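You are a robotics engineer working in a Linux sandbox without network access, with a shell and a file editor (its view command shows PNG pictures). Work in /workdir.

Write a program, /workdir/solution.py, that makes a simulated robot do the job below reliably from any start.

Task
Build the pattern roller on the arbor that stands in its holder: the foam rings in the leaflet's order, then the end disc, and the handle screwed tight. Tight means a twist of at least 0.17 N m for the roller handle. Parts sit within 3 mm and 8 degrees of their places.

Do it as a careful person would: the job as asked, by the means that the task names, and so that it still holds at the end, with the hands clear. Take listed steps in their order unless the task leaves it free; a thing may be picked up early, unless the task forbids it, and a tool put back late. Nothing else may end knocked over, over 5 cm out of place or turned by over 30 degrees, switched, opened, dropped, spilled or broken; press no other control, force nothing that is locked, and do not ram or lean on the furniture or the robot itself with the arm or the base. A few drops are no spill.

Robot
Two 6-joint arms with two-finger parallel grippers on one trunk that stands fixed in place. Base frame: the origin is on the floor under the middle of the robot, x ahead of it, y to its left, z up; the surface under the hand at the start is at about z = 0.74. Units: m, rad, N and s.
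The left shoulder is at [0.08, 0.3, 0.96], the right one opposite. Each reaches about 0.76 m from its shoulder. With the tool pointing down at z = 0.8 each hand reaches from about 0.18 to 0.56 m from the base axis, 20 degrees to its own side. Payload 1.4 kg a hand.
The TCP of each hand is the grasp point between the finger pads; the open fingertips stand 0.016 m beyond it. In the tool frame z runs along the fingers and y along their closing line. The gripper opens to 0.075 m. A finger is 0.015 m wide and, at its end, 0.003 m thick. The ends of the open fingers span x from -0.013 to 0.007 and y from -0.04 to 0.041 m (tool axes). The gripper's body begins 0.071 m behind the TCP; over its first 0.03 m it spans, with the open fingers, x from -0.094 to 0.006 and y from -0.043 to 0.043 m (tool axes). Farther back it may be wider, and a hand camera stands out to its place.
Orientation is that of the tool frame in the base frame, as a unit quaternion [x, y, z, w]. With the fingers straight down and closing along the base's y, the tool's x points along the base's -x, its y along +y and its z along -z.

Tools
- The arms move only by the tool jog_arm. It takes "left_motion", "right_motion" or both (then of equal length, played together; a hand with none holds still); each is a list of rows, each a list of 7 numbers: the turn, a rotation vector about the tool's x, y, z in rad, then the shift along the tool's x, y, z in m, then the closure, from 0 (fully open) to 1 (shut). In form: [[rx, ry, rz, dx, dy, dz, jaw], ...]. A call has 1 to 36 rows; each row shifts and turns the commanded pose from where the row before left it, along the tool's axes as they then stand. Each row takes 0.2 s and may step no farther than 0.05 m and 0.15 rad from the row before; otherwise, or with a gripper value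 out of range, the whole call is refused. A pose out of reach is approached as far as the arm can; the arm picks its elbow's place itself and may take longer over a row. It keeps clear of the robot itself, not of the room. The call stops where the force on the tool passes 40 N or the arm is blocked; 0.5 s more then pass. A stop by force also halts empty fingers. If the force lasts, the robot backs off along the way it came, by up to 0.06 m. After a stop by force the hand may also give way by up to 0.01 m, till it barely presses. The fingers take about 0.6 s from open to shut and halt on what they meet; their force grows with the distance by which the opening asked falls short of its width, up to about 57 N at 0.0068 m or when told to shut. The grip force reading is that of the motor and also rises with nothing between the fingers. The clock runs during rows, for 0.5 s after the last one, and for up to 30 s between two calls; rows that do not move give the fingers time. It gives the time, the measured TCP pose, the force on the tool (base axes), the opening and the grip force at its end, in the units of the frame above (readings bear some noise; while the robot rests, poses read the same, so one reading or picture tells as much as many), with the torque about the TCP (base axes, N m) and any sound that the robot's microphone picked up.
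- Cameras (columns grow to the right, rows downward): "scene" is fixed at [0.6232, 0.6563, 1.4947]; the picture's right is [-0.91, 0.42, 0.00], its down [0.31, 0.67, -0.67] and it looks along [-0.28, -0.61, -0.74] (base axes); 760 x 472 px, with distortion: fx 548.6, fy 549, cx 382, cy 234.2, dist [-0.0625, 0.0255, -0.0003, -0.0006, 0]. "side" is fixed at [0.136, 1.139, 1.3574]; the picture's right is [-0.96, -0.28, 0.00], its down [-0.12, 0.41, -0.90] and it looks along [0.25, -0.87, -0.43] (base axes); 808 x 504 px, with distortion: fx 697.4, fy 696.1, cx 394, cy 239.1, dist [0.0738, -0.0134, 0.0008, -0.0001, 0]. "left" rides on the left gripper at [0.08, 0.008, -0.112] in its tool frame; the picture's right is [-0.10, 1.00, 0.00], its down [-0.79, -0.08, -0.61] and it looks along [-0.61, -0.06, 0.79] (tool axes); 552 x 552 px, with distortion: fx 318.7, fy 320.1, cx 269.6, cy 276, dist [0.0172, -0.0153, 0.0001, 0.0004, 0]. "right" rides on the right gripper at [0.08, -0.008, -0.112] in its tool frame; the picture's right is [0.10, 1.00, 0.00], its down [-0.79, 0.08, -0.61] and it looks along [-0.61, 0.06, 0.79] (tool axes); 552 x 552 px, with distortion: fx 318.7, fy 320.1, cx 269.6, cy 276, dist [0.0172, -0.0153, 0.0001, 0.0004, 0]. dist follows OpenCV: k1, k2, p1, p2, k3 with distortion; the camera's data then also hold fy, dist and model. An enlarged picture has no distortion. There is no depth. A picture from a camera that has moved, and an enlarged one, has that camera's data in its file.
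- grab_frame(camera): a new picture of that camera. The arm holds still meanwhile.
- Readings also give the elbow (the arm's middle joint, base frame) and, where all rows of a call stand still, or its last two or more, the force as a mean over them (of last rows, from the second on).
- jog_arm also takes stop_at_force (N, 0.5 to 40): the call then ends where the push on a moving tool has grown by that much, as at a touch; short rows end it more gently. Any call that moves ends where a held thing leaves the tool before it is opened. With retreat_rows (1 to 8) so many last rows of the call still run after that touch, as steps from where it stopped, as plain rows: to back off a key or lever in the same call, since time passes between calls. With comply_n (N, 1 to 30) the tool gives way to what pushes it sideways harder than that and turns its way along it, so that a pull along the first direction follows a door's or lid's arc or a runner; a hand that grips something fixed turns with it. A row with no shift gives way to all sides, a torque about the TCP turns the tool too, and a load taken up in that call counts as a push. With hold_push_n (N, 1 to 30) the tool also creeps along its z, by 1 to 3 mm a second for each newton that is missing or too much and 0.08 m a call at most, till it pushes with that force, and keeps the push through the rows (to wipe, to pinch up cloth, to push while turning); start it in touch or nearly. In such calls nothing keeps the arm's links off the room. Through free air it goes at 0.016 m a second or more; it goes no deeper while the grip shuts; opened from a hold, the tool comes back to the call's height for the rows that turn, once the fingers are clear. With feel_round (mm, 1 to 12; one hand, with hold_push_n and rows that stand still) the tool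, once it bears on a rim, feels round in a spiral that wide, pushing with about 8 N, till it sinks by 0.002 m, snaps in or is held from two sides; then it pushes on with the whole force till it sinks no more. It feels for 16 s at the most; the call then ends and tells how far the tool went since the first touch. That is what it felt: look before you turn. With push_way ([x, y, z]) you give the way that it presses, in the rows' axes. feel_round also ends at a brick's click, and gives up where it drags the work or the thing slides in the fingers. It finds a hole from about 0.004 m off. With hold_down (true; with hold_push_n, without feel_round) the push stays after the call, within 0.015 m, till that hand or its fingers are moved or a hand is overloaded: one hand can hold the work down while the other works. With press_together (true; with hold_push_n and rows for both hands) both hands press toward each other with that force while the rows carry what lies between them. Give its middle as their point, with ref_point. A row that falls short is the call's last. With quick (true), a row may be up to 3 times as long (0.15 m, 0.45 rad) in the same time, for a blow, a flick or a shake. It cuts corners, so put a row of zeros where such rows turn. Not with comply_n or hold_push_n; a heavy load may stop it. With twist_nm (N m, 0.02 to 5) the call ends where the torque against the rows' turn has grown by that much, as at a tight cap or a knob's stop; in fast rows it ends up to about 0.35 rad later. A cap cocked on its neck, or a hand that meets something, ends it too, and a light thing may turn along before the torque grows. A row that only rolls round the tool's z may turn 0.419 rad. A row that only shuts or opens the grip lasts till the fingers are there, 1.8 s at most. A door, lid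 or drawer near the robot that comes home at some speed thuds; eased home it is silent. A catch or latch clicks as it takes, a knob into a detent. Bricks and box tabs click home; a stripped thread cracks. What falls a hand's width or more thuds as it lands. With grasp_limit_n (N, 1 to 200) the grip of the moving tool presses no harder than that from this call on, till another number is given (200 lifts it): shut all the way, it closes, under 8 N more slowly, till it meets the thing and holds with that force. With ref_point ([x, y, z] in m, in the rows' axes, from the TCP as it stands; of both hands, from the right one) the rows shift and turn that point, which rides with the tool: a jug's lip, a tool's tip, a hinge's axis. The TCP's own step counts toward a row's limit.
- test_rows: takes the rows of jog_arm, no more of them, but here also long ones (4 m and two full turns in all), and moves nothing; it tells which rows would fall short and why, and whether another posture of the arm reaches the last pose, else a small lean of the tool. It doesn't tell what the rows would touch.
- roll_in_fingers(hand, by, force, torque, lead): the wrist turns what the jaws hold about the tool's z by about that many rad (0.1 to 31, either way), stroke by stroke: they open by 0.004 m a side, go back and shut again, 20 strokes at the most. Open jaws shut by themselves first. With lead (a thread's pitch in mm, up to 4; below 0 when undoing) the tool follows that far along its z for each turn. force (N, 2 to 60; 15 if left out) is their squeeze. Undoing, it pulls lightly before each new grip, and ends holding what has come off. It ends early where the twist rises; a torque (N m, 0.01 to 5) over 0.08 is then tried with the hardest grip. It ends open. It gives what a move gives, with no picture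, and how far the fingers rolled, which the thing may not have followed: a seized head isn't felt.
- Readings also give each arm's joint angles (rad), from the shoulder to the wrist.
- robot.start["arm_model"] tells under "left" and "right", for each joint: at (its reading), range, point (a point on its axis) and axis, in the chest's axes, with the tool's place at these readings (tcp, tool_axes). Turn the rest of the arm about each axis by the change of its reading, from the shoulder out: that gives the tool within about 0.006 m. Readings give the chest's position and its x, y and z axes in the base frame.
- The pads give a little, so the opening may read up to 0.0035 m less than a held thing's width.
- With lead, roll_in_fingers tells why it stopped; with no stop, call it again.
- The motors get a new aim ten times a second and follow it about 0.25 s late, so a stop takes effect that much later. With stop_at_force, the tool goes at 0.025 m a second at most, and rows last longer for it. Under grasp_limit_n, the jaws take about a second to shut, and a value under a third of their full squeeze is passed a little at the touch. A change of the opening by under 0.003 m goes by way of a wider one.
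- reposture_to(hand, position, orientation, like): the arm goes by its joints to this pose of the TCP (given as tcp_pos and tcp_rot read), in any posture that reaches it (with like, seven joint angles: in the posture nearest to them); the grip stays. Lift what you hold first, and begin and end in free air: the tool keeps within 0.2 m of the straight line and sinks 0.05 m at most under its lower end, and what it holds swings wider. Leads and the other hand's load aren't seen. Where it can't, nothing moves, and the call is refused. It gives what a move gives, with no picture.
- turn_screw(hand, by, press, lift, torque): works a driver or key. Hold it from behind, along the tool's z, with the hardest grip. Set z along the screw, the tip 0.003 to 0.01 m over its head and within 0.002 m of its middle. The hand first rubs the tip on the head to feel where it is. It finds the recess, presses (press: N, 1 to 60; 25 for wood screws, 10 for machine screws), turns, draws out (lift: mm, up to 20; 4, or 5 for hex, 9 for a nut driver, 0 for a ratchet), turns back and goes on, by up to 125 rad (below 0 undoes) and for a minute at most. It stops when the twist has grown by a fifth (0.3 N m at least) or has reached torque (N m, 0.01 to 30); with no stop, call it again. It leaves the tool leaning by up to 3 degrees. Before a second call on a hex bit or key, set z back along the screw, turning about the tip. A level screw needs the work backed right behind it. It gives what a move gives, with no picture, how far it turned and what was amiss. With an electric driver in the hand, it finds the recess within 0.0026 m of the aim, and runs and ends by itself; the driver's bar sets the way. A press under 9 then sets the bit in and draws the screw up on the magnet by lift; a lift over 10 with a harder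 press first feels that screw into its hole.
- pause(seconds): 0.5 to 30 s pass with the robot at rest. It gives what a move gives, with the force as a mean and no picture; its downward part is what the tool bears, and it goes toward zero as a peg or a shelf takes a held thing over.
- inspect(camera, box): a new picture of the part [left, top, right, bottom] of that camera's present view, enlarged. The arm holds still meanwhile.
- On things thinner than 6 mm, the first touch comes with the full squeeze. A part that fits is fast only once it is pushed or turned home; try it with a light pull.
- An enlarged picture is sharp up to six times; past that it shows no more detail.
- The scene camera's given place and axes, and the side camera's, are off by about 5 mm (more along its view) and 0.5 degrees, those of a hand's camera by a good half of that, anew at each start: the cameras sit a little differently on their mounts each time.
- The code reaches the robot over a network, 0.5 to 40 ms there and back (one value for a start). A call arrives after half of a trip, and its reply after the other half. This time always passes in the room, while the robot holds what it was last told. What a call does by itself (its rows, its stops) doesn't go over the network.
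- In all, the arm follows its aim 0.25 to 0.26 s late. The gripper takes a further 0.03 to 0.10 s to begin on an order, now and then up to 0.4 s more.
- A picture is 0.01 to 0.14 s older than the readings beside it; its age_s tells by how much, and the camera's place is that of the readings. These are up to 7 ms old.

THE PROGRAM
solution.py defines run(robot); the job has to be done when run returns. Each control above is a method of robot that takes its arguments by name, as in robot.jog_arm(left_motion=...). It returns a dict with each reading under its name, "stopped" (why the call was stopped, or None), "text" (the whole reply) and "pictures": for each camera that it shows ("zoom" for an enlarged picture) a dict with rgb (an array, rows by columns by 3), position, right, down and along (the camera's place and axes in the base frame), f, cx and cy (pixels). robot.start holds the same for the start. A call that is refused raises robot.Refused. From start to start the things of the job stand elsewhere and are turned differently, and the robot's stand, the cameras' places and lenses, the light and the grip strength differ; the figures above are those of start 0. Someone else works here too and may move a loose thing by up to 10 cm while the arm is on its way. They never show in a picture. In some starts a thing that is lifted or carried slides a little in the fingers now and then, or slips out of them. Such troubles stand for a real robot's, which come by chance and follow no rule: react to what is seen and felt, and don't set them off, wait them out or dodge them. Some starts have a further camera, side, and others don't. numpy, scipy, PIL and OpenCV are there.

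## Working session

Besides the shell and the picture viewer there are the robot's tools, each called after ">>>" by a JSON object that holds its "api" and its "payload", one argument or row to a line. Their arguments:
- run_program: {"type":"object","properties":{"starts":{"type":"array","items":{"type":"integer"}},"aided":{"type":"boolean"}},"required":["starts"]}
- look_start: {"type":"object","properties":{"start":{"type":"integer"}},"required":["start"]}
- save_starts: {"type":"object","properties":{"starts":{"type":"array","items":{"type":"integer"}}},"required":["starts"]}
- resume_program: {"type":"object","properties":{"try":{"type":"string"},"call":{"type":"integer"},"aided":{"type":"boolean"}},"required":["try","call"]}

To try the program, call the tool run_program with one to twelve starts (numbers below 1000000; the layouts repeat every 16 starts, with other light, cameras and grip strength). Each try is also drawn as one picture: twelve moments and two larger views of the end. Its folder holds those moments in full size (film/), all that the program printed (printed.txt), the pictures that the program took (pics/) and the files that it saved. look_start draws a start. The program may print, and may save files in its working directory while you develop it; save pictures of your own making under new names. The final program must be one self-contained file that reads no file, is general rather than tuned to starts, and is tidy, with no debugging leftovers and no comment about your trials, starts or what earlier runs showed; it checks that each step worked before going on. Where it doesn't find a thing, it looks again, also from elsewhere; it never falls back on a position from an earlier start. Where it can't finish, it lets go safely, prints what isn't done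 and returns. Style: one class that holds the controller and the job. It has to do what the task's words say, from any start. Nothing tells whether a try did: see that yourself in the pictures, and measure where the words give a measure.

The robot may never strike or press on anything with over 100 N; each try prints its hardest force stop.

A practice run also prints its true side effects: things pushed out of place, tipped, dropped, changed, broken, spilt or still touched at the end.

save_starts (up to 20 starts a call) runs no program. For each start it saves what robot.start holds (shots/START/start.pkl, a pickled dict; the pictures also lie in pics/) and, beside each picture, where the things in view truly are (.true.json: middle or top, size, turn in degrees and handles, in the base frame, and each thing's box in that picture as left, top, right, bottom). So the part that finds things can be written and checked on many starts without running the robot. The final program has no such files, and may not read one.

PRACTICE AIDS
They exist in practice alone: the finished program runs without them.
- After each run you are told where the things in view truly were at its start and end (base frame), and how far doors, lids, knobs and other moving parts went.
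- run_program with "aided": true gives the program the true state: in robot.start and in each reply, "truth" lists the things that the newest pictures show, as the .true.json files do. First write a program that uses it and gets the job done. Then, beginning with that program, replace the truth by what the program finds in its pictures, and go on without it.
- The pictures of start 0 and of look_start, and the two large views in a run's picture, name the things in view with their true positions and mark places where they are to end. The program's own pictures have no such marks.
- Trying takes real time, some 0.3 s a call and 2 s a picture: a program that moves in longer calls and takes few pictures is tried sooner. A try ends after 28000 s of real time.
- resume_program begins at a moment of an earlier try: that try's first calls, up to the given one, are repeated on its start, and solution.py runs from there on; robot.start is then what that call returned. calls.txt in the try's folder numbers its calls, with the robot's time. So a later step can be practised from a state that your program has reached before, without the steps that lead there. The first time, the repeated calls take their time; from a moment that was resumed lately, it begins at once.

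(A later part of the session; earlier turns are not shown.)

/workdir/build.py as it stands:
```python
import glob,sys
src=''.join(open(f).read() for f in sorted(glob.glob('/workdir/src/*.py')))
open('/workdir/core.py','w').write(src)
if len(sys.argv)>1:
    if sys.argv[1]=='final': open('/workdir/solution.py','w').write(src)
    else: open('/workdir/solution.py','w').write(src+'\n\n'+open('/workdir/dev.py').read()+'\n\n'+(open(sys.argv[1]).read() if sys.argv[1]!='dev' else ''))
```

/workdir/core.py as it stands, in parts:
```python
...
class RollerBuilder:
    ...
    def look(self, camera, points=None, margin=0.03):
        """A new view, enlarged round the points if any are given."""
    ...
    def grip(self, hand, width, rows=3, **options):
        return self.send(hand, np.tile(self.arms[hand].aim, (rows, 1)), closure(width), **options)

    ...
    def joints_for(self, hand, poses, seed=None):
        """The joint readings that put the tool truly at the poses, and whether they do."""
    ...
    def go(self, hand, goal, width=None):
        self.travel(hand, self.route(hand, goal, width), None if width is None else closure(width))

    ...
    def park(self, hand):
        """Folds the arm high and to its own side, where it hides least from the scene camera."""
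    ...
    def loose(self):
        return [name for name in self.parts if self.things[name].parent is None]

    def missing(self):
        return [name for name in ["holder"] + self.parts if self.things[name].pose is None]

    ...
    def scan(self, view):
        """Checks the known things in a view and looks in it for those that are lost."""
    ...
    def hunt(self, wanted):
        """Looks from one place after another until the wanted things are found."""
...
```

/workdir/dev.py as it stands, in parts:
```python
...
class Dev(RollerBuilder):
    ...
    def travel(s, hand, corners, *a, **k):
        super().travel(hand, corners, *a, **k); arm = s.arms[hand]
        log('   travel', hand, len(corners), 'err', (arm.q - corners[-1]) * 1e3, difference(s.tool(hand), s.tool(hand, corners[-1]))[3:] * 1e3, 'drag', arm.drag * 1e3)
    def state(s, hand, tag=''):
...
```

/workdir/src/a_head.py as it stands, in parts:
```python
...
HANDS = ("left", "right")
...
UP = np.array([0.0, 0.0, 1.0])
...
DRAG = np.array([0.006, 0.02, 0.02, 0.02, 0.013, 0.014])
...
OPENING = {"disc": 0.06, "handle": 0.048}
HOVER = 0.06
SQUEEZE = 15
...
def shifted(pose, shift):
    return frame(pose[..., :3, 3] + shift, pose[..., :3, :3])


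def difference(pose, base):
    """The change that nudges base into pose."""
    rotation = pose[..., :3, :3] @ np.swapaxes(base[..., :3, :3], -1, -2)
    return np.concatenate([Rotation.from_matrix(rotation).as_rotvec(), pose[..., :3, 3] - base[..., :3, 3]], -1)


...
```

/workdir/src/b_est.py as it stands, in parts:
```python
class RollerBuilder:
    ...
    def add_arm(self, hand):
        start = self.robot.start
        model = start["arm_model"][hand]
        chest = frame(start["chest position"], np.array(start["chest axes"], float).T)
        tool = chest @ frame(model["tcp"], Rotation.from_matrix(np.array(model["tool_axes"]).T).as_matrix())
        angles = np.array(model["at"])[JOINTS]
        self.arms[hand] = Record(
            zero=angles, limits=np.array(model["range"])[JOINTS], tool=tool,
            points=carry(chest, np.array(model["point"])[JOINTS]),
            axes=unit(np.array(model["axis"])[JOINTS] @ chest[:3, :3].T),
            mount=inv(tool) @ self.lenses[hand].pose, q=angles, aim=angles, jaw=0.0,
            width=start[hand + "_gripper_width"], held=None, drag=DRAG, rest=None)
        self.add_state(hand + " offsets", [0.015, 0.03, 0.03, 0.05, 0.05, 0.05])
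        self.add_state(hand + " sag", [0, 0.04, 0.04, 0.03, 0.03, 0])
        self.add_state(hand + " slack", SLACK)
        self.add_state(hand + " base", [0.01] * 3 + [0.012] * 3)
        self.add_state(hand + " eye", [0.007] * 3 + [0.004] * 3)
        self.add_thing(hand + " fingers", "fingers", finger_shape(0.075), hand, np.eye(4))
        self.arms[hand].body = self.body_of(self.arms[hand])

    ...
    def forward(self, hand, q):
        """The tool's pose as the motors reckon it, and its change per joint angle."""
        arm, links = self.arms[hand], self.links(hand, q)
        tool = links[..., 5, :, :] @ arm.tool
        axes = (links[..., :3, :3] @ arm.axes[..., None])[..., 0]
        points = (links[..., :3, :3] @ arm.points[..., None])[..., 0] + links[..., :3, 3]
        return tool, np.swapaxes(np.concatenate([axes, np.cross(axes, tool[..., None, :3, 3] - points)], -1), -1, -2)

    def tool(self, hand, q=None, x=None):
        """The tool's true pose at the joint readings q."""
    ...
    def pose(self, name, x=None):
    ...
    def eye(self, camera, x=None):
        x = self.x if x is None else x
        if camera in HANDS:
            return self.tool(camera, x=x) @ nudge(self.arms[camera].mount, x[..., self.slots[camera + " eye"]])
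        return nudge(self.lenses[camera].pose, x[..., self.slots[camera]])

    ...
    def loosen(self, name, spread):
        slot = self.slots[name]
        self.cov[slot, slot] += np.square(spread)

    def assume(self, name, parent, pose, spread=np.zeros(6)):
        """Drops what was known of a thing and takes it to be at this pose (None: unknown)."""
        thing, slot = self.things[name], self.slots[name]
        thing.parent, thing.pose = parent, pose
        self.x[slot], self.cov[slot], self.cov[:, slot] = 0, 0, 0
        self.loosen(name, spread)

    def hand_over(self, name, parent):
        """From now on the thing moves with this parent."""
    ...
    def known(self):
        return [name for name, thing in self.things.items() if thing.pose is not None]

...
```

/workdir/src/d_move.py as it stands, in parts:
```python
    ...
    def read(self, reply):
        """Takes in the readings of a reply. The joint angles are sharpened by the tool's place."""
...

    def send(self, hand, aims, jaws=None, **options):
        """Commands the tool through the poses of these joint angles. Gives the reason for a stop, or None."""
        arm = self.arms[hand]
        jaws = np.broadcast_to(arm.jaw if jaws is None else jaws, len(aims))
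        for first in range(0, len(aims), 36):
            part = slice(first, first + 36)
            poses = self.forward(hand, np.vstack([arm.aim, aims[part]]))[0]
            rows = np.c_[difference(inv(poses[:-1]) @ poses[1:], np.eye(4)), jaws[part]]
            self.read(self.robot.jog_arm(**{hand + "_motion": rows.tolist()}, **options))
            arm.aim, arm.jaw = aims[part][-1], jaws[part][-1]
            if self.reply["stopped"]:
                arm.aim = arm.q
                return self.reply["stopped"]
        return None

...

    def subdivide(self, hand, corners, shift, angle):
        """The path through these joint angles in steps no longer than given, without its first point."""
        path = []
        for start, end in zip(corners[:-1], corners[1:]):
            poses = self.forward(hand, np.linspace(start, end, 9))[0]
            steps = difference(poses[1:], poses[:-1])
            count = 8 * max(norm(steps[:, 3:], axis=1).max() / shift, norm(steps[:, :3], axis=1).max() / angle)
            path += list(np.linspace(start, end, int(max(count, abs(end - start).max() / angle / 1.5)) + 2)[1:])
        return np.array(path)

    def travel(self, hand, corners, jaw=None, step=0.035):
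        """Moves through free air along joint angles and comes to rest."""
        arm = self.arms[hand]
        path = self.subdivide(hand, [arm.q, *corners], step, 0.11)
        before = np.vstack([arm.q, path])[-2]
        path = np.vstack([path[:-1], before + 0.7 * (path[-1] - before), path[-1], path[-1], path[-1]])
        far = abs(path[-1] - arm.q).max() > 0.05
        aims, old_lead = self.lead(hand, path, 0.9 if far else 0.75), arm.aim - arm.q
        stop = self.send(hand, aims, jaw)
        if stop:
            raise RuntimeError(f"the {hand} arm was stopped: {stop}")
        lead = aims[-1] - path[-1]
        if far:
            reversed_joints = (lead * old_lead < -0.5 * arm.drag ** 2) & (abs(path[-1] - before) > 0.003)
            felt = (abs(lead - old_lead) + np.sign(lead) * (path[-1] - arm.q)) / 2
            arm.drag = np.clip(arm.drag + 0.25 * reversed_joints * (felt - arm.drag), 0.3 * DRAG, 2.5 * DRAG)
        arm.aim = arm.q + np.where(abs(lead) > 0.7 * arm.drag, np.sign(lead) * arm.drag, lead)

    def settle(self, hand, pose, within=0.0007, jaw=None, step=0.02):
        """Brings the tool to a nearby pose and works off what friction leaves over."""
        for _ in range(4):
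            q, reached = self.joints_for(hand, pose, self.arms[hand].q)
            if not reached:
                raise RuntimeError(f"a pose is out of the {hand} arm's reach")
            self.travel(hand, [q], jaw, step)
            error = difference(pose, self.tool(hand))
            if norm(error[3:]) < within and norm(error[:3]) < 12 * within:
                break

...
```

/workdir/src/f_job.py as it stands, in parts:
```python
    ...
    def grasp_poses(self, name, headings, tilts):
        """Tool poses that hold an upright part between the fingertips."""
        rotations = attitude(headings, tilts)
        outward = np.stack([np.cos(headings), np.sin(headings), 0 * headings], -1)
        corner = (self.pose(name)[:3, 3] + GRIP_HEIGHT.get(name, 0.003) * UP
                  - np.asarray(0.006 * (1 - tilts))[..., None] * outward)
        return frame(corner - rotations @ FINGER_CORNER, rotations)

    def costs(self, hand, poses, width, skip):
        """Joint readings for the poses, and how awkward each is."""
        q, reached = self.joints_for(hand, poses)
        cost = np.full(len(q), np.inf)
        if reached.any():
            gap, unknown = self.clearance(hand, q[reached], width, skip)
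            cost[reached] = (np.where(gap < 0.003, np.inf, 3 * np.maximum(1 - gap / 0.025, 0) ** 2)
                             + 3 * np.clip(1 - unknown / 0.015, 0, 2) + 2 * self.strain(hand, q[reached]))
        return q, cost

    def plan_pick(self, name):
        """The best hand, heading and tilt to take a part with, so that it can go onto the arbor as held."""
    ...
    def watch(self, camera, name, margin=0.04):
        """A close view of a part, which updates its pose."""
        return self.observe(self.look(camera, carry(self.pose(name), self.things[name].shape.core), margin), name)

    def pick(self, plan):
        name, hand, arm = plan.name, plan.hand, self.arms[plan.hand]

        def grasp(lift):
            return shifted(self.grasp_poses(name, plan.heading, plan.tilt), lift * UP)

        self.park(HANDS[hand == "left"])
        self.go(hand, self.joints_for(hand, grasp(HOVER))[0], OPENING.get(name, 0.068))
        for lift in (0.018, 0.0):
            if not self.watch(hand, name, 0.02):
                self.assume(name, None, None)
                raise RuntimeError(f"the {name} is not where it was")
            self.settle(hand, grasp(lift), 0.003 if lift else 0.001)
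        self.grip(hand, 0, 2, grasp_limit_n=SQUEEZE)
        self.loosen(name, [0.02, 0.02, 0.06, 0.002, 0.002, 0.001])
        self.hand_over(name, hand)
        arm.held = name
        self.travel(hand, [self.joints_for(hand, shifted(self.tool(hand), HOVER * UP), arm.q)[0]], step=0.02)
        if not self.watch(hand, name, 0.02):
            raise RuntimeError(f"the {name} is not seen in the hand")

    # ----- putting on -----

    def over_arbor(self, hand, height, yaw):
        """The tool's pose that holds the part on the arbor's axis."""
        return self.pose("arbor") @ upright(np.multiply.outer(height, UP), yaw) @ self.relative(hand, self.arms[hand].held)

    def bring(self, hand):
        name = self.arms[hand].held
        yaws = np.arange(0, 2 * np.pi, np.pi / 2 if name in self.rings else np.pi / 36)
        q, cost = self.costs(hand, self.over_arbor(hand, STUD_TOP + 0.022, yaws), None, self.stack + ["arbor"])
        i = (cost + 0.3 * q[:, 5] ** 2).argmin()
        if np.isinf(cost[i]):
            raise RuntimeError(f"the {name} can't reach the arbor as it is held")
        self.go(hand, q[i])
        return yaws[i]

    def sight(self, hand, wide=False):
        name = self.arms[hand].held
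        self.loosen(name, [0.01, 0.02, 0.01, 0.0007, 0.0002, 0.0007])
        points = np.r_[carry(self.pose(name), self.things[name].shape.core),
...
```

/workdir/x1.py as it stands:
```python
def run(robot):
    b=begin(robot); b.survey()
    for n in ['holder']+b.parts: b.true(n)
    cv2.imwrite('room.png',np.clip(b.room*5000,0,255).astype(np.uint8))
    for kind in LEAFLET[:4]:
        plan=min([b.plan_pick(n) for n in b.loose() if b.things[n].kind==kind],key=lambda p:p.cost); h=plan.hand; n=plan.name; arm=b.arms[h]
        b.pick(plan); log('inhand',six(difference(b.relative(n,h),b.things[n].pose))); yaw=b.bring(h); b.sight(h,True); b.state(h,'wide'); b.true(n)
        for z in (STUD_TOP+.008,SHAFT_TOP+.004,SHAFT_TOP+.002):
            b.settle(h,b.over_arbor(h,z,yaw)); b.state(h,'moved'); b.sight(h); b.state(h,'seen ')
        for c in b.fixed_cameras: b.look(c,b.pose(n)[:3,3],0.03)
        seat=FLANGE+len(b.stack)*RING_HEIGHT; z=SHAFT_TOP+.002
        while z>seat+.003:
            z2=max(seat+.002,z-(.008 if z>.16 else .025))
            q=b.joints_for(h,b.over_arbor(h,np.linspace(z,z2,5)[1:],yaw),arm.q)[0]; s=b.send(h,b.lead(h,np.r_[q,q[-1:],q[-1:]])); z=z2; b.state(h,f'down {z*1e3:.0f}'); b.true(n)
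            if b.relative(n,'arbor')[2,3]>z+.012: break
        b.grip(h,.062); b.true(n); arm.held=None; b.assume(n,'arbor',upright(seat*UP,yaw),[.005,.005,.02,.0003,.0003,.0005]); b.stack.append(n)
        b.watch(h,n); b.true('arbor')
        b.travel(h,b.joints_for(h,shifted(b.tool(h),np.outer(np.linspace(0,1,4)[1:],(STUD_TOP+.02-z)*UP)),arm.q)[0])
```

```bash
cd /workdir && python3 - <<'EOF'
import re
s=open('src/d_move.py').read()
a=s.index('    def send('); b=s.index('    def subdivide(')
s=s[:a]+'''    def send(self, hand, aims, jaw=None, **options):
        """Commands the tool through the poses of these joint angles. Gives the reason for a stop, or None."""
        arm = self.arms[hand]
        arm.jaw = arm.jaw if jaw is None else jaw
        aims = self.subdivide(hand, [arm.aim, *aims], 0.047, 0.14)
        for first in range(0, len(aims), 36):
            poses = self.forward(hand, np.vstack([arm.aim, aims[first:first + 36]]))[0]
            rows = np.c_[difference(inv(poses[:-1]) @ poses[1:], np.eye(4)), np.full(len(poses) - 1, arm.jaw)]
            self.read(self.robot.jog_arm(**{hand + "_motion": rows.tolist()}, **options))
            arm.aim = aims[first:first + 36][-1]
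            if self.reply["stopped"]:
                arm.aim = arm.q
                return self.reply["stopped"]
        return None

    def lead(self, hand, path, share=1.0):
        """Aims for a path: each joint is led by as much as its friction holds it back."""
        arm = self.arms[hand]
        lead, last, aims = arm.aim - arm.q, arm.q, []
        for q in path:
            way = np.sign(q - last) * (abs(q - last) > 0.0008)
            drag = np.where(way > 0, *arm.drag)
            lead = np.where(way, way * np.clip(way * lead, share * drag, (2.1 - share) * drag), lead)
            last = np.where(way, q, last)
            aims.append(last + lead)
        return np.clip(aims, *arm.limits.T)

'''+s[b:]
a=s.index('    def travel('); b=s.index('    def settle(')
s=s[:a]+'''    def travel(self, hand, corners, jaw=None, step=0.035):
        """Moves through free air along joint angles, eases to rest and notes how far each joint trails."""
        arm = self.arms[hand]
        start = arm.q
        path = self.subdivide(hand, [start, *corners], step, 0.11)
        before = np.vstack([start, path])[-2]
        far = abs(path[-1] - start).max() > 0.05
        ease = [0.45, 0.72, 0.88, 0.96, 1, 1, 1] if far else [0.6, 1, 1, 1]
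        path = np.vstack([path[:-1], before + np.outer(ease, path[-1] - before)])
        stop = self.send(hand, self.lead(hand, path, 0.92 if far else 0.8), jaw)
        if stop:
            raise RuntimeError(f"the {hand} arm was stopped: {stop}")
        for drag, way in zip(arm.drag, (1, -1)):
            moved = (way * (path[-1] - before) > 0.002) & (way * (arm.q - before) > 0.0015)
            drag += 0.5 * moved * (np.clip(way * (arm.aim - arm.q), 0.1 * DRAG, 3 * DRAG) - drag)

'''+s[b:]
open('src/d_move.py','w').write(s)
s=open('src/b_est.py').read().replace('drag=DRAG,','drag=np.array([DRAG, DRAG]),'); open('src/b_est.py','w').write(s)
s=open('dev.py').read().replace("'drag', arm.drag * 1e3)","'lag', (arm.aim - arm.q) * 1e3)"); open('dev.py','w').write(s)
EOF
python3 build.py x1.py
```

```text
(no output)
```

>>> {"api": "run_program", "payload": {
  "starts": [0],
  "aided": true
}}

```text
start 0: the program crashed; ended at 59 s after 17 calls; force stops 0; side effects: none; picture: runs/006_start0/film.png
truly, at the start (base frame, m): dotted ring middle [0.431, 0.355, 0.748], turned 107.0 degrees; ribbed ring middle [0.311, -0.186, 0.748], turned -170.0 degrees; diamond pattern ring middle [0.407, 0.217, 0.748], turned -142.0 degrees; striped ring middle [0.604, -0.129, 0.748], turned 175.0 degrees; diamond pattern ring middle [0.356, 0.06, 0.748], turned -165.0 degrees; ribbed ring middle [0.332, 0.307, 0.748], turned 166.0 degrees; dotted ring middle [0.522, -0.01, 0.748], turned 173.0 degrees; end disc middle [0.371, -0.04, 0.745], turned -26.0 degrees; roller handle middle [0.484, 0.155, 0.77], turned 119.0 degrees; ball castor middle [0.4, -0.31, 0.759], turned 90.0 degrees; ball castor middle [0.4, -0.254, 0.759], turned 90.0 degrees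; ball castor middle [0.46, -0.282, 0.759], turned 90.0 degrees; ball castor middle [0.4, -0.366, 0.759], turned 90.0 degrees; ball castor middle [0.46, -0.338, 0.759], turned 90.0 degrees; baren sole middle [0.45, -0.5, 0.784], turned -90.0 degrees; roller arbor middle [0.46, 0.1, 0.847], turned -90.0 degrees
truly, at the end (base frame, m): dotted ring middle [0.472, 0.277, 0.748], turned 104.0 degrees; ribbed ring middle [0.311, -0.186, 0.748], turned -170.0 degrees; diamond pattern ring middle [0.407, 0.217, 0.748], turned -142.0 degrees; striped ring middle [0.604, -0.129, 0.748], turned 175.0 degrees; diamond pattern ring middle [0.356, 0.06, 0.748], turned -165.0 degrees; ribbed ring middle [0.332, 0.307, 0.748], turned 166.0 degrees; dotted ring middle [0.522, -0.01, 0.748], turned 173.0 degrees; end disc middle [0.371, -0.04, 0.745], turned -26.0 degrees; roller handle middle [0.484, 0.155, 0.77], turned 119.0 degrees; bed rest middle [0.455, 0.44, 0.763], turned 0.0 degrees; red clamp block middle [0.455, 0.499, 0.751], turned -90.0 degrees; hand wheel middle [0.553, 0.473, 0.774], turned -180.0 degrees; white spacer block middle [0.455, 0.557, 0.762], turned -90.0 degrees; thumb nut middle [0.55, 0.553, 0.747], turned 90.0 degrees; roller arbor middle [0.46, 0.1, 0.847], turned -90.0 degrees; black saddle block middle [0.455, 0.615, 0.752], turned -90.0 degrees
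Traceback (most recent call last):
  File "solution.py", line 1110, in run
    b.pick(plan); log('inhand',six(difference(b.relative(n,h),b.things[n].pose))); yaw=b.bring(h); b.sight(h,True); b.state(h,'wide'); b.true(n)
    ~~~~~~^^^^^^
  File "solution.py", line 1087, in f
    try: return getattr(RollerBuilder, n)(s, *a, **k)
                ~~~~~~~~~~~~~~~~~~~~~~~~~^^^^^^^^^^^^
  File "solution.py", line 982, in pick
    raise RuntimeError(f"the {name} is not where it was")
RuntimeError: the dotted ring 1 is not where it was
```

```bash
cd /workdir && grep -v "obs.*True" runs/006_start0/log.txt | cut -c1-220 | tail -22
```

```text
[2]    travel left 1 err [ 0.4 10.6 18.6  6.6 -0.1  3.5] [-3.3  1.4 -8.7] lag [  5.1 -29.0  -0.3 -25.0  11.6   8.9]
[4]    travel left 1 err [-1.0 -1.8  2.8 -5.5  0.6 -0.1] [0.7 0.3 0.0] lag [ -4.5  20.2  15.6 -19.7 -12.6 -12.8]
[6]    travel left 1 err [-1.8  7.7 -0.7 -3.6 -7.9 -3.2] [ 0.3 -1.0 -2.5] lag [  7.0 -29.5  16.4 -16.2  19.2  13.7]
[8]    travel left 1 err [-2.9 -4.4 -4.4 -2.0  1.0 -6.8] [0.1 1.8 2.7] lag [ -2.0 -24.6  19.3  19.9 -12.7  -5.5]
[9]    travel right 1 err [ -6.9   1.2   6.5   5.4  -9.1 -14.7] [-0.4 -3.0 -3.2] lag [ 12.4  16.6 -24.9 -19.7  20.9  17.7]
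[11]    travel right 1 err [ 0.3 -6.9 -8.3 -1.2 -7.0 -4.2] [-0.2  1.8  5.6] lag [ 10.5  23.7 -16.5  19.6  22.4  20.7]
[13]    travel right 1 err [ 2.7 17.6 -0.0  9.4  6.5  4.5] [-2.1 -0.7 -8.7] lag [-11.3 -33.4  14.7 -24.3 -18.5 -17.4]
[15]    travel right 1 err [  2.1 -11.1  -0.2  -2.0  -1.1   2.1] [0.5 0.6 3.1] lag [-12.6 -18.8  18.3  19.6  17.4  13.9]
[15] >> hunt ['dotted ring 1', 'ribbed ring 1', 'diamond ring 1', 'striped ring 1', 'diamond ring 2', 'ribbed ring 2', 'dotted ring 2', 'disc', 'handle'] t=53.7 real=78 cpu=18
[15] TRUE dotted ring 1 [0.431, 0.355, 0.748] 107.0 0 [0.74, 0.756] est [435.2 356.3 740.1] 17.2
[15] TRUE ribbed ring 1 [0.311, -0.186, 0.748] -170.0 0 [0.74, 0.756] est [ 316.8 -184.3  740.2] 11.0
[15] TRUE diamond ring 1 [0.407, 0.217, 0.748] -142.0 0 [0.74, 0.756] est [412.1 217.5 740.0] 38.3
[15] TRUE striped ring 1 [0.604, -0.129, 0.748] 175.0 0 [0.74, 0.756] est [ 609.7 -127.4  740.0] -4.1
[15] TRUE diamond ring 2 [0.356, 0.06, 0.748] -165.0 0 [0.74, 0.756] est [360.7  60.2 739.9] 15.5
[15] TRUE ribbed ring 2 [0.332, 0.307, 0.748] 166.0 0 [0.74, 0.756] est [336.1 307.5 739.9] -13.0
[15] TRUE dotted ring 2 [0.522, -0.01, 0.748] 173.0 0 [0.74, 0.756] est [527.4  -8.8 739.9] -6.7
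[15] TRUE disc [0.371, -0.04, 0.745] -26.0 0 [0.74, 0.75] est [376.2 -39.0 739.9] 0.0
[15] TRUE handle [0.484, 0.155, 0.77] 119.0 0 [0.74, 0.8] est [489.0 155.6 740.1] 58.4
[15] >> pick cost=4.50 name=dotted ring 1 hand=left heading=-0.46 tilt=0.44 t=53.7 real=79 cpu=19
[16]    travel left 1 err [ 2.3 -6.8  8.1  8.4  3.3  7.1] [-4.1 -1.4 -0.0] lag [  3.5  25.3   8.4 -25.6 -15.0 -15.8]
[17]    obs left dotted ring 1: False m0.04 c0.00 o3.5 s1.00
[17] !! pick the dotted ring 1 is not where it was
```

```bash
cd /workdir && python3 - <<'EOF'
s=open('src/f_job.py').read()
a=s.index('    def pick('); b=s.index('    # ----- putting on')
s=s[:a]+'''    def pick(self, plan):
        """Takes a part from the table. False if it is not where it was, or something has come in the way."""
        name, hand, arm = plan.name, plan.hand, self.arms[plan.hand]

        def grasp(lift):
            return shifted(self.grasp_poses(name, plan.heading, plan.tilt), lift * UP)

        self.park(HANDS[hand == "left"])
        planned = self.pose(name)
        self.go(hand, self.joints_for(hand, grasp(HOVER))[0], OPENING.get(name, 0.068))
        self.scan(self.look(hand))
        if name in self.missing() or (abs(difference(self.pose(name), planned)[2:]) > [0.15, 0.02, 0.02, 0.02]).any():
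            return False
        if np.isinf(self.costs(hand, grasp(0)[None], None, (name, "table"), 0)[1][0]):
            return False
        self.settle(hand, grasp(0.018), 0.004)
        if not self.watch(hand, name, 0.02):
            self.assume(name, None, None)
            self.rise(hand, HOVER)
            return False
        self.settle(hand, grasp(0), 0.001)
        self.grip(hand, 0, 2, grasp_limit_n=SQUEEZE)
        self.loosen(name, [0.02, 0.02, 0.06, 0.002, 0.002, 0.001])
        self.hand_over(name, hand)
        arm.held = name
        self.rise(hand, HOVER)
        if not self.watch(hand, name, 0.02):
            raise RuntimeError(f"the {name} is not seen in the hand")
        return True

    def rise(self, hand, height):
        self.travel(hand, self.joints_for(hand, shifted(self.tool(hand), np.outer([0.3, 0.6, 1], height * UP)), self.arms[hand].q)[0], step=0.02)

    def fetch(self, kind):
        """Gets a part of this kind into a hand, and tells which hand."""
        for _ in range(8):
            names = [name for name in self.loose() if self.things[name].kind == kind]
            if set(names) <= set(self.missing()) and not self.hunt(names[:1]):
                raise RuntimeError(f"the {names[0]} was not found")
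            plan = min((self.plan_pick(name) for name in names if name in self.known()), key=lambda plan: plan.cost)
            if self.pick(plan):
                return plan.hand
        raise RuntimeError(f"no {kind} part could be taken")

'''+s[b:]
s=s.replace('def costs(self, hand, poses, width, skip):','def costs(self, hand, poses, width, skip, least=0.003):').replace('gap < 0.003, np.inf','gap < least, np.inf')
open('src/f_job.py','w').write(s)
s=open('x1.py').read()
s=s.replace("plan=min([b.plan_pick(n) for n in b.loose() if b.things[n].kind==kind],key=lambda p:p.cost); h=plan.hand; n=plan.name; arm=b.arms[h]","h=b.fetch(kind); arm=b.arms[h]; n=arm.held").replace("b.pick(plan); ","")
open('x1.py','w').write(s)
EOF
python3 build.py x1.py
```

```text
(no output)
```

>>> {"api": "run_program", "payload": {
  "starts": [0],
  "aided": true
}}

```text
start 0: the program crashed; ended at 217 s after 125 calls; force stops 0; side effects: none; picture: runs/007_start0/film.png
truly, at the start (base frame, m): dotted ring middle [0.431, 0.355, 0.748], turned 107.0 degrees; ribbed ring middle [0.311, -0.186, 0.748], turned -170.0 degrees; diamond pattern ring middle [0.407, 0.217, 0.748], turned -142.0 degrees; striped ring middle [0.604, -0.129, 0.748], turned 175.0 degrees; diamond pattern ring middle [0.356, 0.06, 0.748], turned -165.0 degrees; ribbed ring middle [0.332, 0.307, 0.748], turned 166.0 degrees; dotted ring middle [0.522, -0.01, 0.748], turned 173.0 degrees; end disc middle [0.371, -0.04, 0.745], turned -26.0 degrees; roller handle middle [0.484, 0.155, 0.77], turned 119.0 degrees; ball castor middle [0.4, -0.31, 0.759], turned 90.0 degrees; ball castor middle [0.4, -0.254, 0.759], turned 90.0 degrees; ball castor middle [0.46, -0.282, 0.759],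 turned 90.0 degrees; ball castor middle [0.4, -0.366, 0.759], turned 90.0 degrees; ball castor middle [0.46, -0.338, 0.759], turned 90.0 degrees; baren sole middle [0.45, -0.5, 0.784], turned -90.0 degrees; roller arbor middle [0.46, 0.1, 0.847], turned -90.0 degrees
truly, at the end (base frame, m): dotted ring middle [0.46, 0.099, 0.819], turned 90.0 degrees; ribbed ring middle [0.46, 0.1, 0.835], turned -90.0 degrees; diamond pattern ring middle [0.46, 0.1, 0.851], turned -180.0 degrees; striped ring middle [0.604, -0.129, 0.748], turned 175.0 degrees; diamond pattern ring middle [0.356, 0.06, 0.748], turned -165.0 degrees; ribbed ring middle [0.332, 0.307, 0.748], turned 166.0 degrees; dotted ring middle [0.522, -0.01, 0.748], turned 173.0 degrees; end disc middle [0.371, -0.04, 0.745], turned -26.0 degrees; roller handle middle [0.484, 0.155, 0.77], turned 119.0 degrees; roller arbor middle [0.46, 0.1, 0.847], turned -90.0 degrees; ball castor middle [0.4, -0.366, 0.759], turned 90.0 degrees; baren sole middle [0.45, -0.5, 0.784], turned -90.0 degrees; ball castor middle [0.4, -0.31, 0.759], turned 90.0 degrees; ball castor middle [0.46, -0.338, 0.759], turned 90.0 degrees; ball castor middle [0.4, -0.254, 0.759], turned 90.0 degrees; roller leaflet middle [0.781, 0.033, 0.873], turned -95.0 degrees
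Traceback (most recent call last):
  File "solution.py", line 1132, in run
    h=b.fetch(kind); arm=b.arms[h]; n=arm.held
  File "solution.py", line 1110, in f
    try: return getattr(RollerBuilder, n)(s, *a, **k)
                ~~~~~~~~~~~~~~~~~~~~~~~~~^^^^^^^^^^^^
  File "solution.py", line 1011, in fetch
    if self.pick(plan):
       ~~~~~~~~~^^^^^^
  File "solution.py", line 1110, in f
    try: return getattr(RollerBuilder, n)(s, *a, **k)
                ~~~~~~~~~~~~~~~~~~~~~~~~~^^^^^^^^^^^^
  File "solution.py", line 973, in pick
    name, hand, arm = plan.name, plan.hand, self.arms[plan.hand]
                      ^^^^^^^^^
AttributeError: 'types.SimpleNamespace' object has no attribute 'name'
```

```bash
cd /workdir && sed -n '/>> fetch dotted/,$p' runs/007_start0/log.txt | cut -c1-200 | awk '/>> fetch diamond/{exit} {print}' | grep -v "obs.*\(disc\|handle\|ring 2\|striped\|diamond\).*True"
```

```text
[15] >> fetch dotted t=54.5 real=85 cpu=19
[15] >> pick cost=4.50 name=dotted ring 1 hand=left heading=-0.46 tilt=0.44 t=54.5 real=86 cpu=20
[16]    travel left 1 err [-0.4 -5.9  6.9  4.0 -0.3  5.3] [-2.8 -0.7  0.2] lag [  6.1  24.3   9.0 -21.5 -12.9 -15.0]
[17]    obs left left fingers: True m0.97 c1.00 o0.1 s1.00
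[17]    obs left holder: True m0.74 c0.40 o1.0 s0.71
[17]    obs left dotted ring 1: True m0.92 c1.00 o0.3 s1.00
[17]    obs left dotted ring 2: None m0.74 c0.00 o1.2 s0.23
[18]    travel left 1 err [ 0.6 -0.3 -0.6  0.4 -0.0  0.8] [ 0.2 -0.2  0.2] lag [  5.8  24.9  12.3 -22.5 -13.6 -14.5]
[19]    obs left dotted ring 1: True m0.85 c1.00 o0.8 s1.00
[20]    travel left 1 err [ 2.2  2.8  0.8  1.3 -0.6  0.8] [-1.0 -1.2 -1.2] lag [  4.6  22.0  11.6 -24.3 -13.7 -15.4]
[21]    travel left 1 err [-0.9  1.5  1.8 -5.2  1.2  0.6] [ 0.1  0.5 -0.7] lag [ -3.4 -21.0  10.5 -18.5 -15.5 -15.4]
[23]    travel left 3 err [ 0.3 14.1  2.8 -6.5  0.2  0.4] [-1.4 -0.4 -5.5] lag [ -3.0 -36.4 -20.5  25.0 -10.9 -10.5]
[24]    obs left dotted ring 1: True m0.84 c1.00 o0.1 s1.00
[24] inhand [ 0.1 -0.1  0.2] [ 0.2  0.7 -0.3]
[24] >> bring left t=70.8 real=109 cpu=21
[25]    travel left 3 err [ 6.3 -1.7 -0.1  0.3 -0.3 -0.4] [-1.4 -2.6  0.7] lag [ -0.6  22.7 -18.6 -20.8  13.6  14.0]
[26]    obs left holder: True m0.72 c0.32 o10.3 s0.18
[26]    obs left dotted ring 1: True m0.92 c1.00 o0.1 s1.00
[26]    obs left arbor: True m0.78 c1.00 o4.0 s0.90
[26] wide rel [-0.2  0.2 -0.0] [ -3.3   2.1 230.1] lag [  0.2  25.1 -21.5 -19.5  14.6  14.3] F [-9.49, 4.51, -4.44] [-0.01, 0.12, -0.11] w 0.0468 14.6
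[26] TRUE dotted ring 1 [0.458, 0.097, 0.978] 90.0 0 [0.97, 0.986] est [463.2  96.9 969.9] 0.3
[27]    travel left 1 err [ 1.9 -1.1  3.5 -5.5  1.9  4.6] [ 0.1 -0.9 -0.3] lag [ -6.0  26.2   7.7 -14.6  13.5 -16.3]
[28]    travel left 1 err [ 1.9  6.7 -2.7  5.5 -0.2 -4.5] [-0.8 -0.4 -2.4] lag [ -7.1  19.5 -12.8  12.5 -10.0 -11.8]
[29]    travel left 1 err [ 1.0  3.3  0.9  1.8 -2.0 -2.3] [-0.8 -0.4 -1.8] lag [ -6.9 -27.6   7.1 -16.4  -8.1  14.1]
[30]    travel left 1 err [-0.1  1.8  2.3  0.5  1.7  0.7] [-0.4  0.5 -1.6] lag [ -6.7 -29.4 -15.2 -16.1   9.8  13.4]
[30] moved rel [ 0.2 -0.2  0.1] [  0.6   0.5 214.4] lag [ -6.7 -29.4 -15.2 -16.1   9.8  13.4] F [1.38, -1.23, -2.48] [-0.04, 0.03, -0.08] w 0.0468 14.9
[31]    obs left dotted ring 1: True m0.87 c1.00 o0.0 s1.00
[31]    obs left arbor: True m0.71 c1.00 o3.7 s0.36
[31] seen  rel [ 0.2 -0.2 -0.1] [ -0.8   1.2 214.3] lag [ -6.7 -26.6 -19.2 -14.5  10.2  14.2] F [1.38, -1.23, -2.48] [-0.04, 0.03, -0.08] w 0.0468 14.9
[32]    travel left 1 err [  0.9   3.4 -12.6   6.8  -2.3   2.7] [ 0.9 -1.4  2.1] lag [ -6.6 -29.7  20.5 -22.7 -10.1  11.5]
[33]    travel left 1 err [ 0.4  1.8  7.7 -6.3  1.7  0.7] [-0.4  0.3 -2.8] lag [ -6.6 -31.5  11.1 -16.4   8.0 -11.2]
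[34]    travel left 1 err [ 0.1  2.8  5.1 -4.8 -2.1  0.7] [-0.3 -0.3 -2.5] lag [ -6.4 -33.6 -18.0  18.8  -8.1 -11.3]
[35]    travel left 1 err [ 0.1  2.5 -2.5  1.8 -0.0  0.6] [ 0.1 -0.1 -0.4] lag [ -6.4 -36.1 -15.5  17.0   8.1 -11.2]
[35] moved rel [ 0.1 -0.0  0.0] [ -0.1  -0.1 185.6] lag [ -6.4 -36.1 -15.5  17.0   8.1 -11.2] F [0.29, -0.48, -4.48] [-0.08, -0.11, 0.01] w 0.0468 14.7
[36]    obs left dotted ring 1: True m0.87 c1.00 o0.0 s0.95
[36]    obs left arbor: True m0.78 c1.00 o3.3 s0.21
[36] seen  rel [ 0.1 -0.2  0.0] [  0.2  -0.1 185.4] lag [ -5.4 -34.8 -17.0  16.7   7.8 -10.4] F [0.29, -0.48, -4.48] [-0.08, -0.11, 0.01] w 0.0468 14.7
[37]    travel left 1 err [ 1.5 -2.5  0.8  3.3 -0.3  1.0] [-1.2 -0.3  0.7] lag [ -6.6 -32.2   9.4 -17.9  -9.8 -11.2]
[38]    travel left 1 err [-0.8  0.7 -2.9  0.1 -0.3  1.0] [ 0.7 -0.0  0.6] lag [ -5.3  17.5 -10.1 -18.0  -9.8 -12.2]
[39]    travel left 1 err [ 2.8 -0.5 -1.5  0.2 -0.6 -0.6] [-0.3 -1.4  0.7] lag [  2.1  18.7  10.4 -18.0  -9.5 -11.6]
[40]    travel left 1 err [-1.3  0.7 -1.7 -1.6 -0.2 -0.9] [1.0 0.2 0.3] lag [ -2.8  17.4  11.5 -16.2  -9.9 -11.4]
[40] moved rel [-0.1  0.1  0.0] [  0.3  -1.1 184.3] lag [ -2.8  17.4  11.5 -16.2  -9.9 -11.4] F [1.05, -1.23, 3.2] [0.08, 0.1, 0.1] w 0.0468 14.8
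[41]    obs left dotted ring 1: True m0.87 c1.00 o0.1 s0.95
[41]    obs left arbor: True m0.78 c1.00 o4.0 s0.21
[41] seen  rel [-0.2 -0.0  0.4] [  1.0  -1.2 184.9] lag [ -2.0  19.6   8.7 -15.6  -9.8 -12.0] F [1.05, -1.23, 3.2] [0.08, 0.1, 0.1] w 0.0468 14.8
[44] down 176 rel [-0.1 -0.1  0.0] [ -1.6  -0.6 178.3] lag [  2.1  16.4  24.8 -27.0 -16.7 -15.2] F [-0.18, 0.35, 3.18] [0.12, 0.1, 0.1] w 0.0468 14.6
[44] TRUE dotted ring 1 [0.461, 0.101, 0.926] 90.0 0 [0.918, 0.934] est [465.7  98.9 918.1] 0.3
[45] down 168 rel [-0.2  0.3 -0.2] [  0.2   0.0 169.5] lag [ -2.3  25.6   8.8 -17.5 -10.2  -9.3] F [0.99, -0.85, 5.11] [0.11, 0.08, 0.11] w 0.0468 14.4
[45] TRUE dotted ring 1 [0.459, 0.101, 0.918] 90.0 0 [0.91, 0.926] est [465.1 100.7 909.4] -0.0
[46] down 160 rel [-0.2  0.2 -0.3] [ -1.4   0.6 161.9] lag [  3.3  27.8   8.8 -16.1  11.4  16.5] F [0.52, 0.72, 3.07] [0.03, 0.12, -0.12] w 0.0468 14.3
[46] TRUE dotted ring 1 [0.46, 0.1, 0.91] 90.0 0 [0.902, 0.918] est [464.6  99.0 901.7] -0.1
[47] down 135 rel [-0.0  0.1  0.1] [  0.5  -0.3 138.3] lag [ -2.9  25.8  18.4 -27.2  10.3  14.2] F [0.18, 0.01, 3.22] [-0.02, 0.12, -0.12] w 0.0468 13.9
[47] TRUE dotted ring 1 [0.46, 0.1, 0.886] 90.0 0 [0.878, 0.894] est [465.5 101.0 878.1] 0.4
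[48] down 110 rel [-0.5  0.2  0.0] [ -2.1  -1.2 115.2] lag [  2.5  29.0  20.8 -25.5   8.4  11.3] F [0.66, 0.74, 4.99] [0.02, 0.12, -0.1] w 0.0468 14.6
[48] TRUE dotted ring 1 [0.462, 0.1, 0.864] 90.0 0 [0.855, 0.872] est [466.4  98.4 855.1] 0.2
[49] down 85 rel [-0.8  0.7  0.0] [ -1.7  -2.4 114.3] lag [ -2.4  65.2  61.9 -94.9  -7.4 -13.5] F [-0.73, 0.43, 18.33] [0.11, 0.11, 0.05] w 0.0468 14.3
[49] TRUE dotted ring 1 [0.462, 0.099, 0.863] 90.0 1 [0.855, 0.872] est [467.6  98.8 854.1] 0.2
[50] TRUE dotted ring 1 [0.462, 0.099, 0.819] 90.0 2 [0.81, 0.828] est [466.1  92.8 853.8] -0.5
[51]    obs left dotted ring 1: True m0.88 c1.00 o26.3 s0.70
[51] TRUE arbor [0.462, 0.099, 0.847] -90.0 2 [0.745, 0.949] est [465.3 100.6 739.8] 90.3
[52]    travel left 3 err [ -0.2  -1.7   9.9 -10.3  -3.0  -1.3] [ 0.4 -0.6 -1.6] lag [ -4.5  19.5 -24.8  26.2  -9.4 -12.4]
[52] >> fetch ribbed t=108.2 real=176 cpu=22
[52] >> pick cost=4.46 name=ribbed ring 1 hand=left heading=-1.61 tilt=0.44 t=108.2 real=177 cpu=23
[53]    travel left 1 err [  0.0  -3.0 -21.8  12.3   4.6   8.8] [ 1.9 -2.5  7.5] lag [  5.6  22.5  -1.9 -28.9 -16.5 -20.5]
[54]    obs left left fingers: True m0.86 c1.00 o1.6 s1.00
[54]    obs left ribbed ring 1: True m0.71 c1.00 o7.3 s1.00
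[55]    travel left 1 err [ -1.9  -3.0 -13.5   2.5   0.1  -4.7] [ 3.1 -2.9  5.5] lag [  7.0  27.3  23.7 -24.9 -15.9 -14.2]
[56]    travel left 1 err [ 0.6  4.0  0.8 -3.5 -1.2 -2.2] [-0.4 -0.1 -2.2] lag [  6.4  23.3  21.9 -21.4 -15.3  13.4]
[57]    obs left ribbed ring 1: True m0.53 c1.00 o30.9 s1.00
[58]    travel left 1 err [-1.5  4.9 -7.7  4.8 -6.5  3.4] [-0.2 -0.4 -0.5] lag [  7.0  24.4  23.4 -23.1  13.8  10.1]
[60]    travel left 3 err [-3.4 24.1 -6.1 10.3  0.2 -3.8] [ -0.3   4.7 -11.3] lag [  0.0 -51.7  -4.3   9.7  11.7 -11.0]
[61]    obs left ribbed ring 1: True m0.70 c1.00 o4.8 s1.00
[61] inhand [ 0.2 -0.9  0.0] [-2.1 -0.6  3.4]
[61] >> bring left t=124.2 real=200 cpu=24
[62]    travel left 3 err [ -2.2  -7.0  27.2 -15.4  -4.6  -4.5] [-1.7  1.3 -4.4] lag [ -1.5  29.1 -34.3  -5.1  15.9  15.4]
[63]    obs left holder: True m0.80 c0.16 o4.0 s0.07
[63]    obs left ribbed ring 1: True m0.78 c0.81 o0.1 s1.00
[63]    obs left arbor: True m0.81 c1.00 o3.7 s0.75
[63] wide rel [ 0.7 -0.1 -0.3] [  0.2   4.0 225.3] lag [ -1.2  30.0 -36.5  -4.7  16.3  15.0] F [-8.8, 4.39, -3.32] [0.04, 0.12, -0.07] w 0.0462 13.6
[63] TRUE ribbed ring 1 [0.456, 0.1, 0.973] -90.0 1 [0.965, 0.982] est [461.0 100.3 964.9] 89.9
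[64]    travel left 1 err [ 1.3  1.5 18.6  0.7 -0.7  4.0] [-4.1  1.1 -6.4] lag [ -4.6 -29.6   1.2 -13.6  13.6   9.7]
[65]    travel left 1 err [ 0.1  2.1 14.3 -0.9  0.4 -0.4] [-2.5  1.4 -5.2] lag [ -4.6 -31.1 -31.2 -12.7  12.9 -12.6]
[66]    travel left 1 err [ 1.2  1.8 -3.9 -0.9  4.8 -0.2] [ 1.1 -0.2  0.5] lag [ -5.7 -32.9 -27.3  13.5   8.5 -12.6]
[67]    travel left 1 err [-0.1  1.4 -1.5  1.1  0.8 -0.2] [ 0.2  0.1 -0.2] lag [ -5.1 -33.5  11.0  12.4 -12.6 -12.7]
[67] moved rel [ 0.0 -0.1  0.0] [  0.2  -0.2 215.8] lag [ -5.1 -33.5  11.0  12.4 -12.6 -12.7] F [8.74, -5.28, 2.27] [-0.01, -0.09, 0.06] w 0.0462 13.4
[68]    obs left ribbed ring 1: True m0.70 c0.86 o0.1 s1.00
[68]    obs left arbor: True m0.75 c1.00 o3.6 s0.37
[68] seen  rel [-0.2 -0.2  0.0] [  0.2  -0.9 216.2] lag [ -5.0 -32.5   9.2  13.6 -12.7 -11.9] F [8.74, -5.28, 2.27] [-0.01, -0.09, 0.06] w 0.0462 13.4
[69]    travel left 1 err [ 1.8 -0.7 -8.1  8.5  4.3  1.8] [-0.1 -0.2  2.3] lag [ -6.4 -31.5  18.6 -21.2 -16.7   8.1]
[70]    travel left 1 err [ 1.6 -0.7  1.5  0.2  0.1  1.2] [-0.7 -0.5 -0.2] lag [ -6.2 -31.5  17.0 -21.4 -16.8 -12.8]
[71]    travel left 1 err [ 1.5 -0.3 -1.7  1.7 -3.1  1.3] [-0.5 -1.1  0.5] lag [ -6.0 -32.0 -19.1 -22.8 -13.8 -14.1]
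[72]    travel left 1 err [ 0.0 -0.7  0.0 -6.3 -0.2  1.2] [ 1.3 -0.8  0.6] lag [ -4.6 -31.5  12.1 -15.8  10.2 -15.3]
[72] moved rel [-0.3  0.2  0.1] [ -0.8  -1.4 186.7] lag [ -4.6 -31.5  12.1 -15.8  10.2 -15.3] F [6.58, -4.6, 1.65] [0.0, 0.08, 0.01] w 0.0462 12.8
[73]    obs left ribbed ring 1: True m0.66 c0.80 o0.5 s0.97
[73]    obs left arbor: True m0.78 c1.00 o1.3 s0.21
[73] seen  rel [-0.2  0.2  0.4] [ -1.4  -1.0 186.3] lag [ -5.4 -31.4  12.0 -16.9   9.5 -14.2] F [6.58, -4.6, 1.65] [0.0, 0.08, 0.01] w 0.0462 12.8
[74]    travel left 1 err [ 1.5  0.6 -8.4  3.2 -1.1  6.6] [ 0.7 -1.7  2.1] lag [ -5.9 -32.0  21.2 -20.1 -11.1 -20.8]
[75]    travel left 1 err [ 1.3 -0.2 10.5 -4.1  2.1 -7.4] [-1.5  0.9 -2.9] lag [ -5.9 -31.2  10.3 -16.0   7.0 -13.4]
[76]    travel left 1 err [ 1.2  0.7 -8.3 -1.9 -0.9 -2.1] [ 1.9 -1.7  2.3] lag [ -6.4 -32.2 -13.1  14.4  -9.7  10.7]
[77]    travel left 1 err [ 0.7 -0.7 -4.8 -0.3  2.4 -0.1] [ 1.1 -0.5  1.8] lag [ -5.9 -30.8  15.4  14.0   6.7  10.9]
[77] moved rel [-0.4  0.0  0.0] [ -0.5  -1.3 185.9] lag [ -5.9 -30.8  15.4  14.0   6.7  10.9] F [7.52, -4.64, 0.88] [-0.04, -0.05, -0.08] w 0.0462 13.6
[78]    obs left ribbed ring 1: True m0.67 c0.84 o3.7 s0.97
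[78]    obs left arbor: True m0.78 c1.00 o1.8 s0.20
[78] seen  rel [-0.5  0.1 -1.5] [ -0.9  -1.7 186.3] lag [ -6.6 -30.1  14.1  15.8   6.2  11.0] F [7.52, -4.64, 0.88] [-0.04, -0.05, -0.08] w 0.0462 13.6
[81] down 176 rel [ 0.1 -0.1 -0.2] [ -2.2   0.7 175.4] lag [  0.4  21.9  19.0 -20.6  11.1  11.0] F [0.25, 0.65, 3.19] [0.03, 0.12, -0.12] w 0.0462 13.5
[81] TRUE ribbed ring 1 [0.46, 0.1, 0.924] -89.0 0 [0.915, 0.932] est [464.2  98.1 915.0] 89.9
[82] down 168 rel [ 0.0 -0.0  0.3] [  0.0  -0.6 165.9] lag [ -4.2  22.7  13.8 -14.4   9.3   7.0] F [0.19, 0.01, 2.85] [0.03, 0.17, -0.07] w 0.0462 12.7
[82] TRUE ribbed ring 1 [0.46, 0.1, 0.914] -89.0 0 [0.906, 0.922] est [465.6 100.3 905.6] 90.5
[83] down 160 rel [ 0.5 -0.1 -0.2] [  0.0  -1.5 158.9] lag [ -2.1  12.7  33.4 -30.6  -7.6 -11.1] F [-0.7, -1.0, 3.34] [0.08, 0.08, 0.1] w 0.0462 13.3
[83] TRUE ribbed ring 1 [0.461, 0.1, 0.907] -89.0 1 [0.899, 0.916] est [466.4 100.3 898.6] 90.0
[84] down 135 rel [-0.1 -0.0 -0.3] [ -0.8   0.3 133.7] lag [  3.1  26.7  10.1 -11.3  11.2  13.4] F [0.3, 0.21, 3.11] [0.01, 0.15, -0.09] w 0.0462 13.5
[84] TRUE ribbed ring 1 [0.46, 0.101, 0.882] -89.0 0 [0.874, 0.89] est [464.7  99.5 873.3] 89.9
[85] down 110 rel [-0.1  0.0  0.2] [ -0.4  -1.1 113.0] lag [ -4.4  27.2  26.1 -28.6   9.3   7.7] F [0.39, -0.3, 5.5] [0.02, 0.14, -0.08] w 0.0462 13.5
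[85] TRUE ribbed ring 1 [0.461, 0.1, 0.862] -89.0 0 [0.854, 0.87] est [466.1  99.9 852.7] 90.4
[86] down 89 rel [-0.8  0.6 -0.3] [ -0.9  -1.9 111.8] lag [ -2.7  64.1  48.2 -71.5  -6.0 -10.2] F [-0.48, -0.81, 17.53] [0.09, 0.08, 0.08] w 0.0462 13.4
[86] TRUE ribbed ring 1 [0.462, 0.099, 0.861] -89.0 0 [0.853, 0.869] est [467.0  99.3 851.4] 89.9
[87] TRUE ribbed ring 1 [0.462, 0.1, 0.853] -92.0 2 [0.844, 0.862] est [469.7  92.3 851.6] 89.0
[88]    obs left ribbed ring 1: False m0.32 c0.58 o19.0 s0.81
[88] TRUE arbor [0.462, 0.1, 0.847] -90.0 1 [0.746, 0.948] est [465.2 100.2 739.7] 90.2
[89]    travel left 3 err [ -5.5  -2.5   4.9 -10.0  -3.0  -1.2] [2.1 1.3 0.3] lag [  0.9  26.5 -23.2  23.8  -7.1 -12.9]
```

View /workdir/runs/007_start0/film.png

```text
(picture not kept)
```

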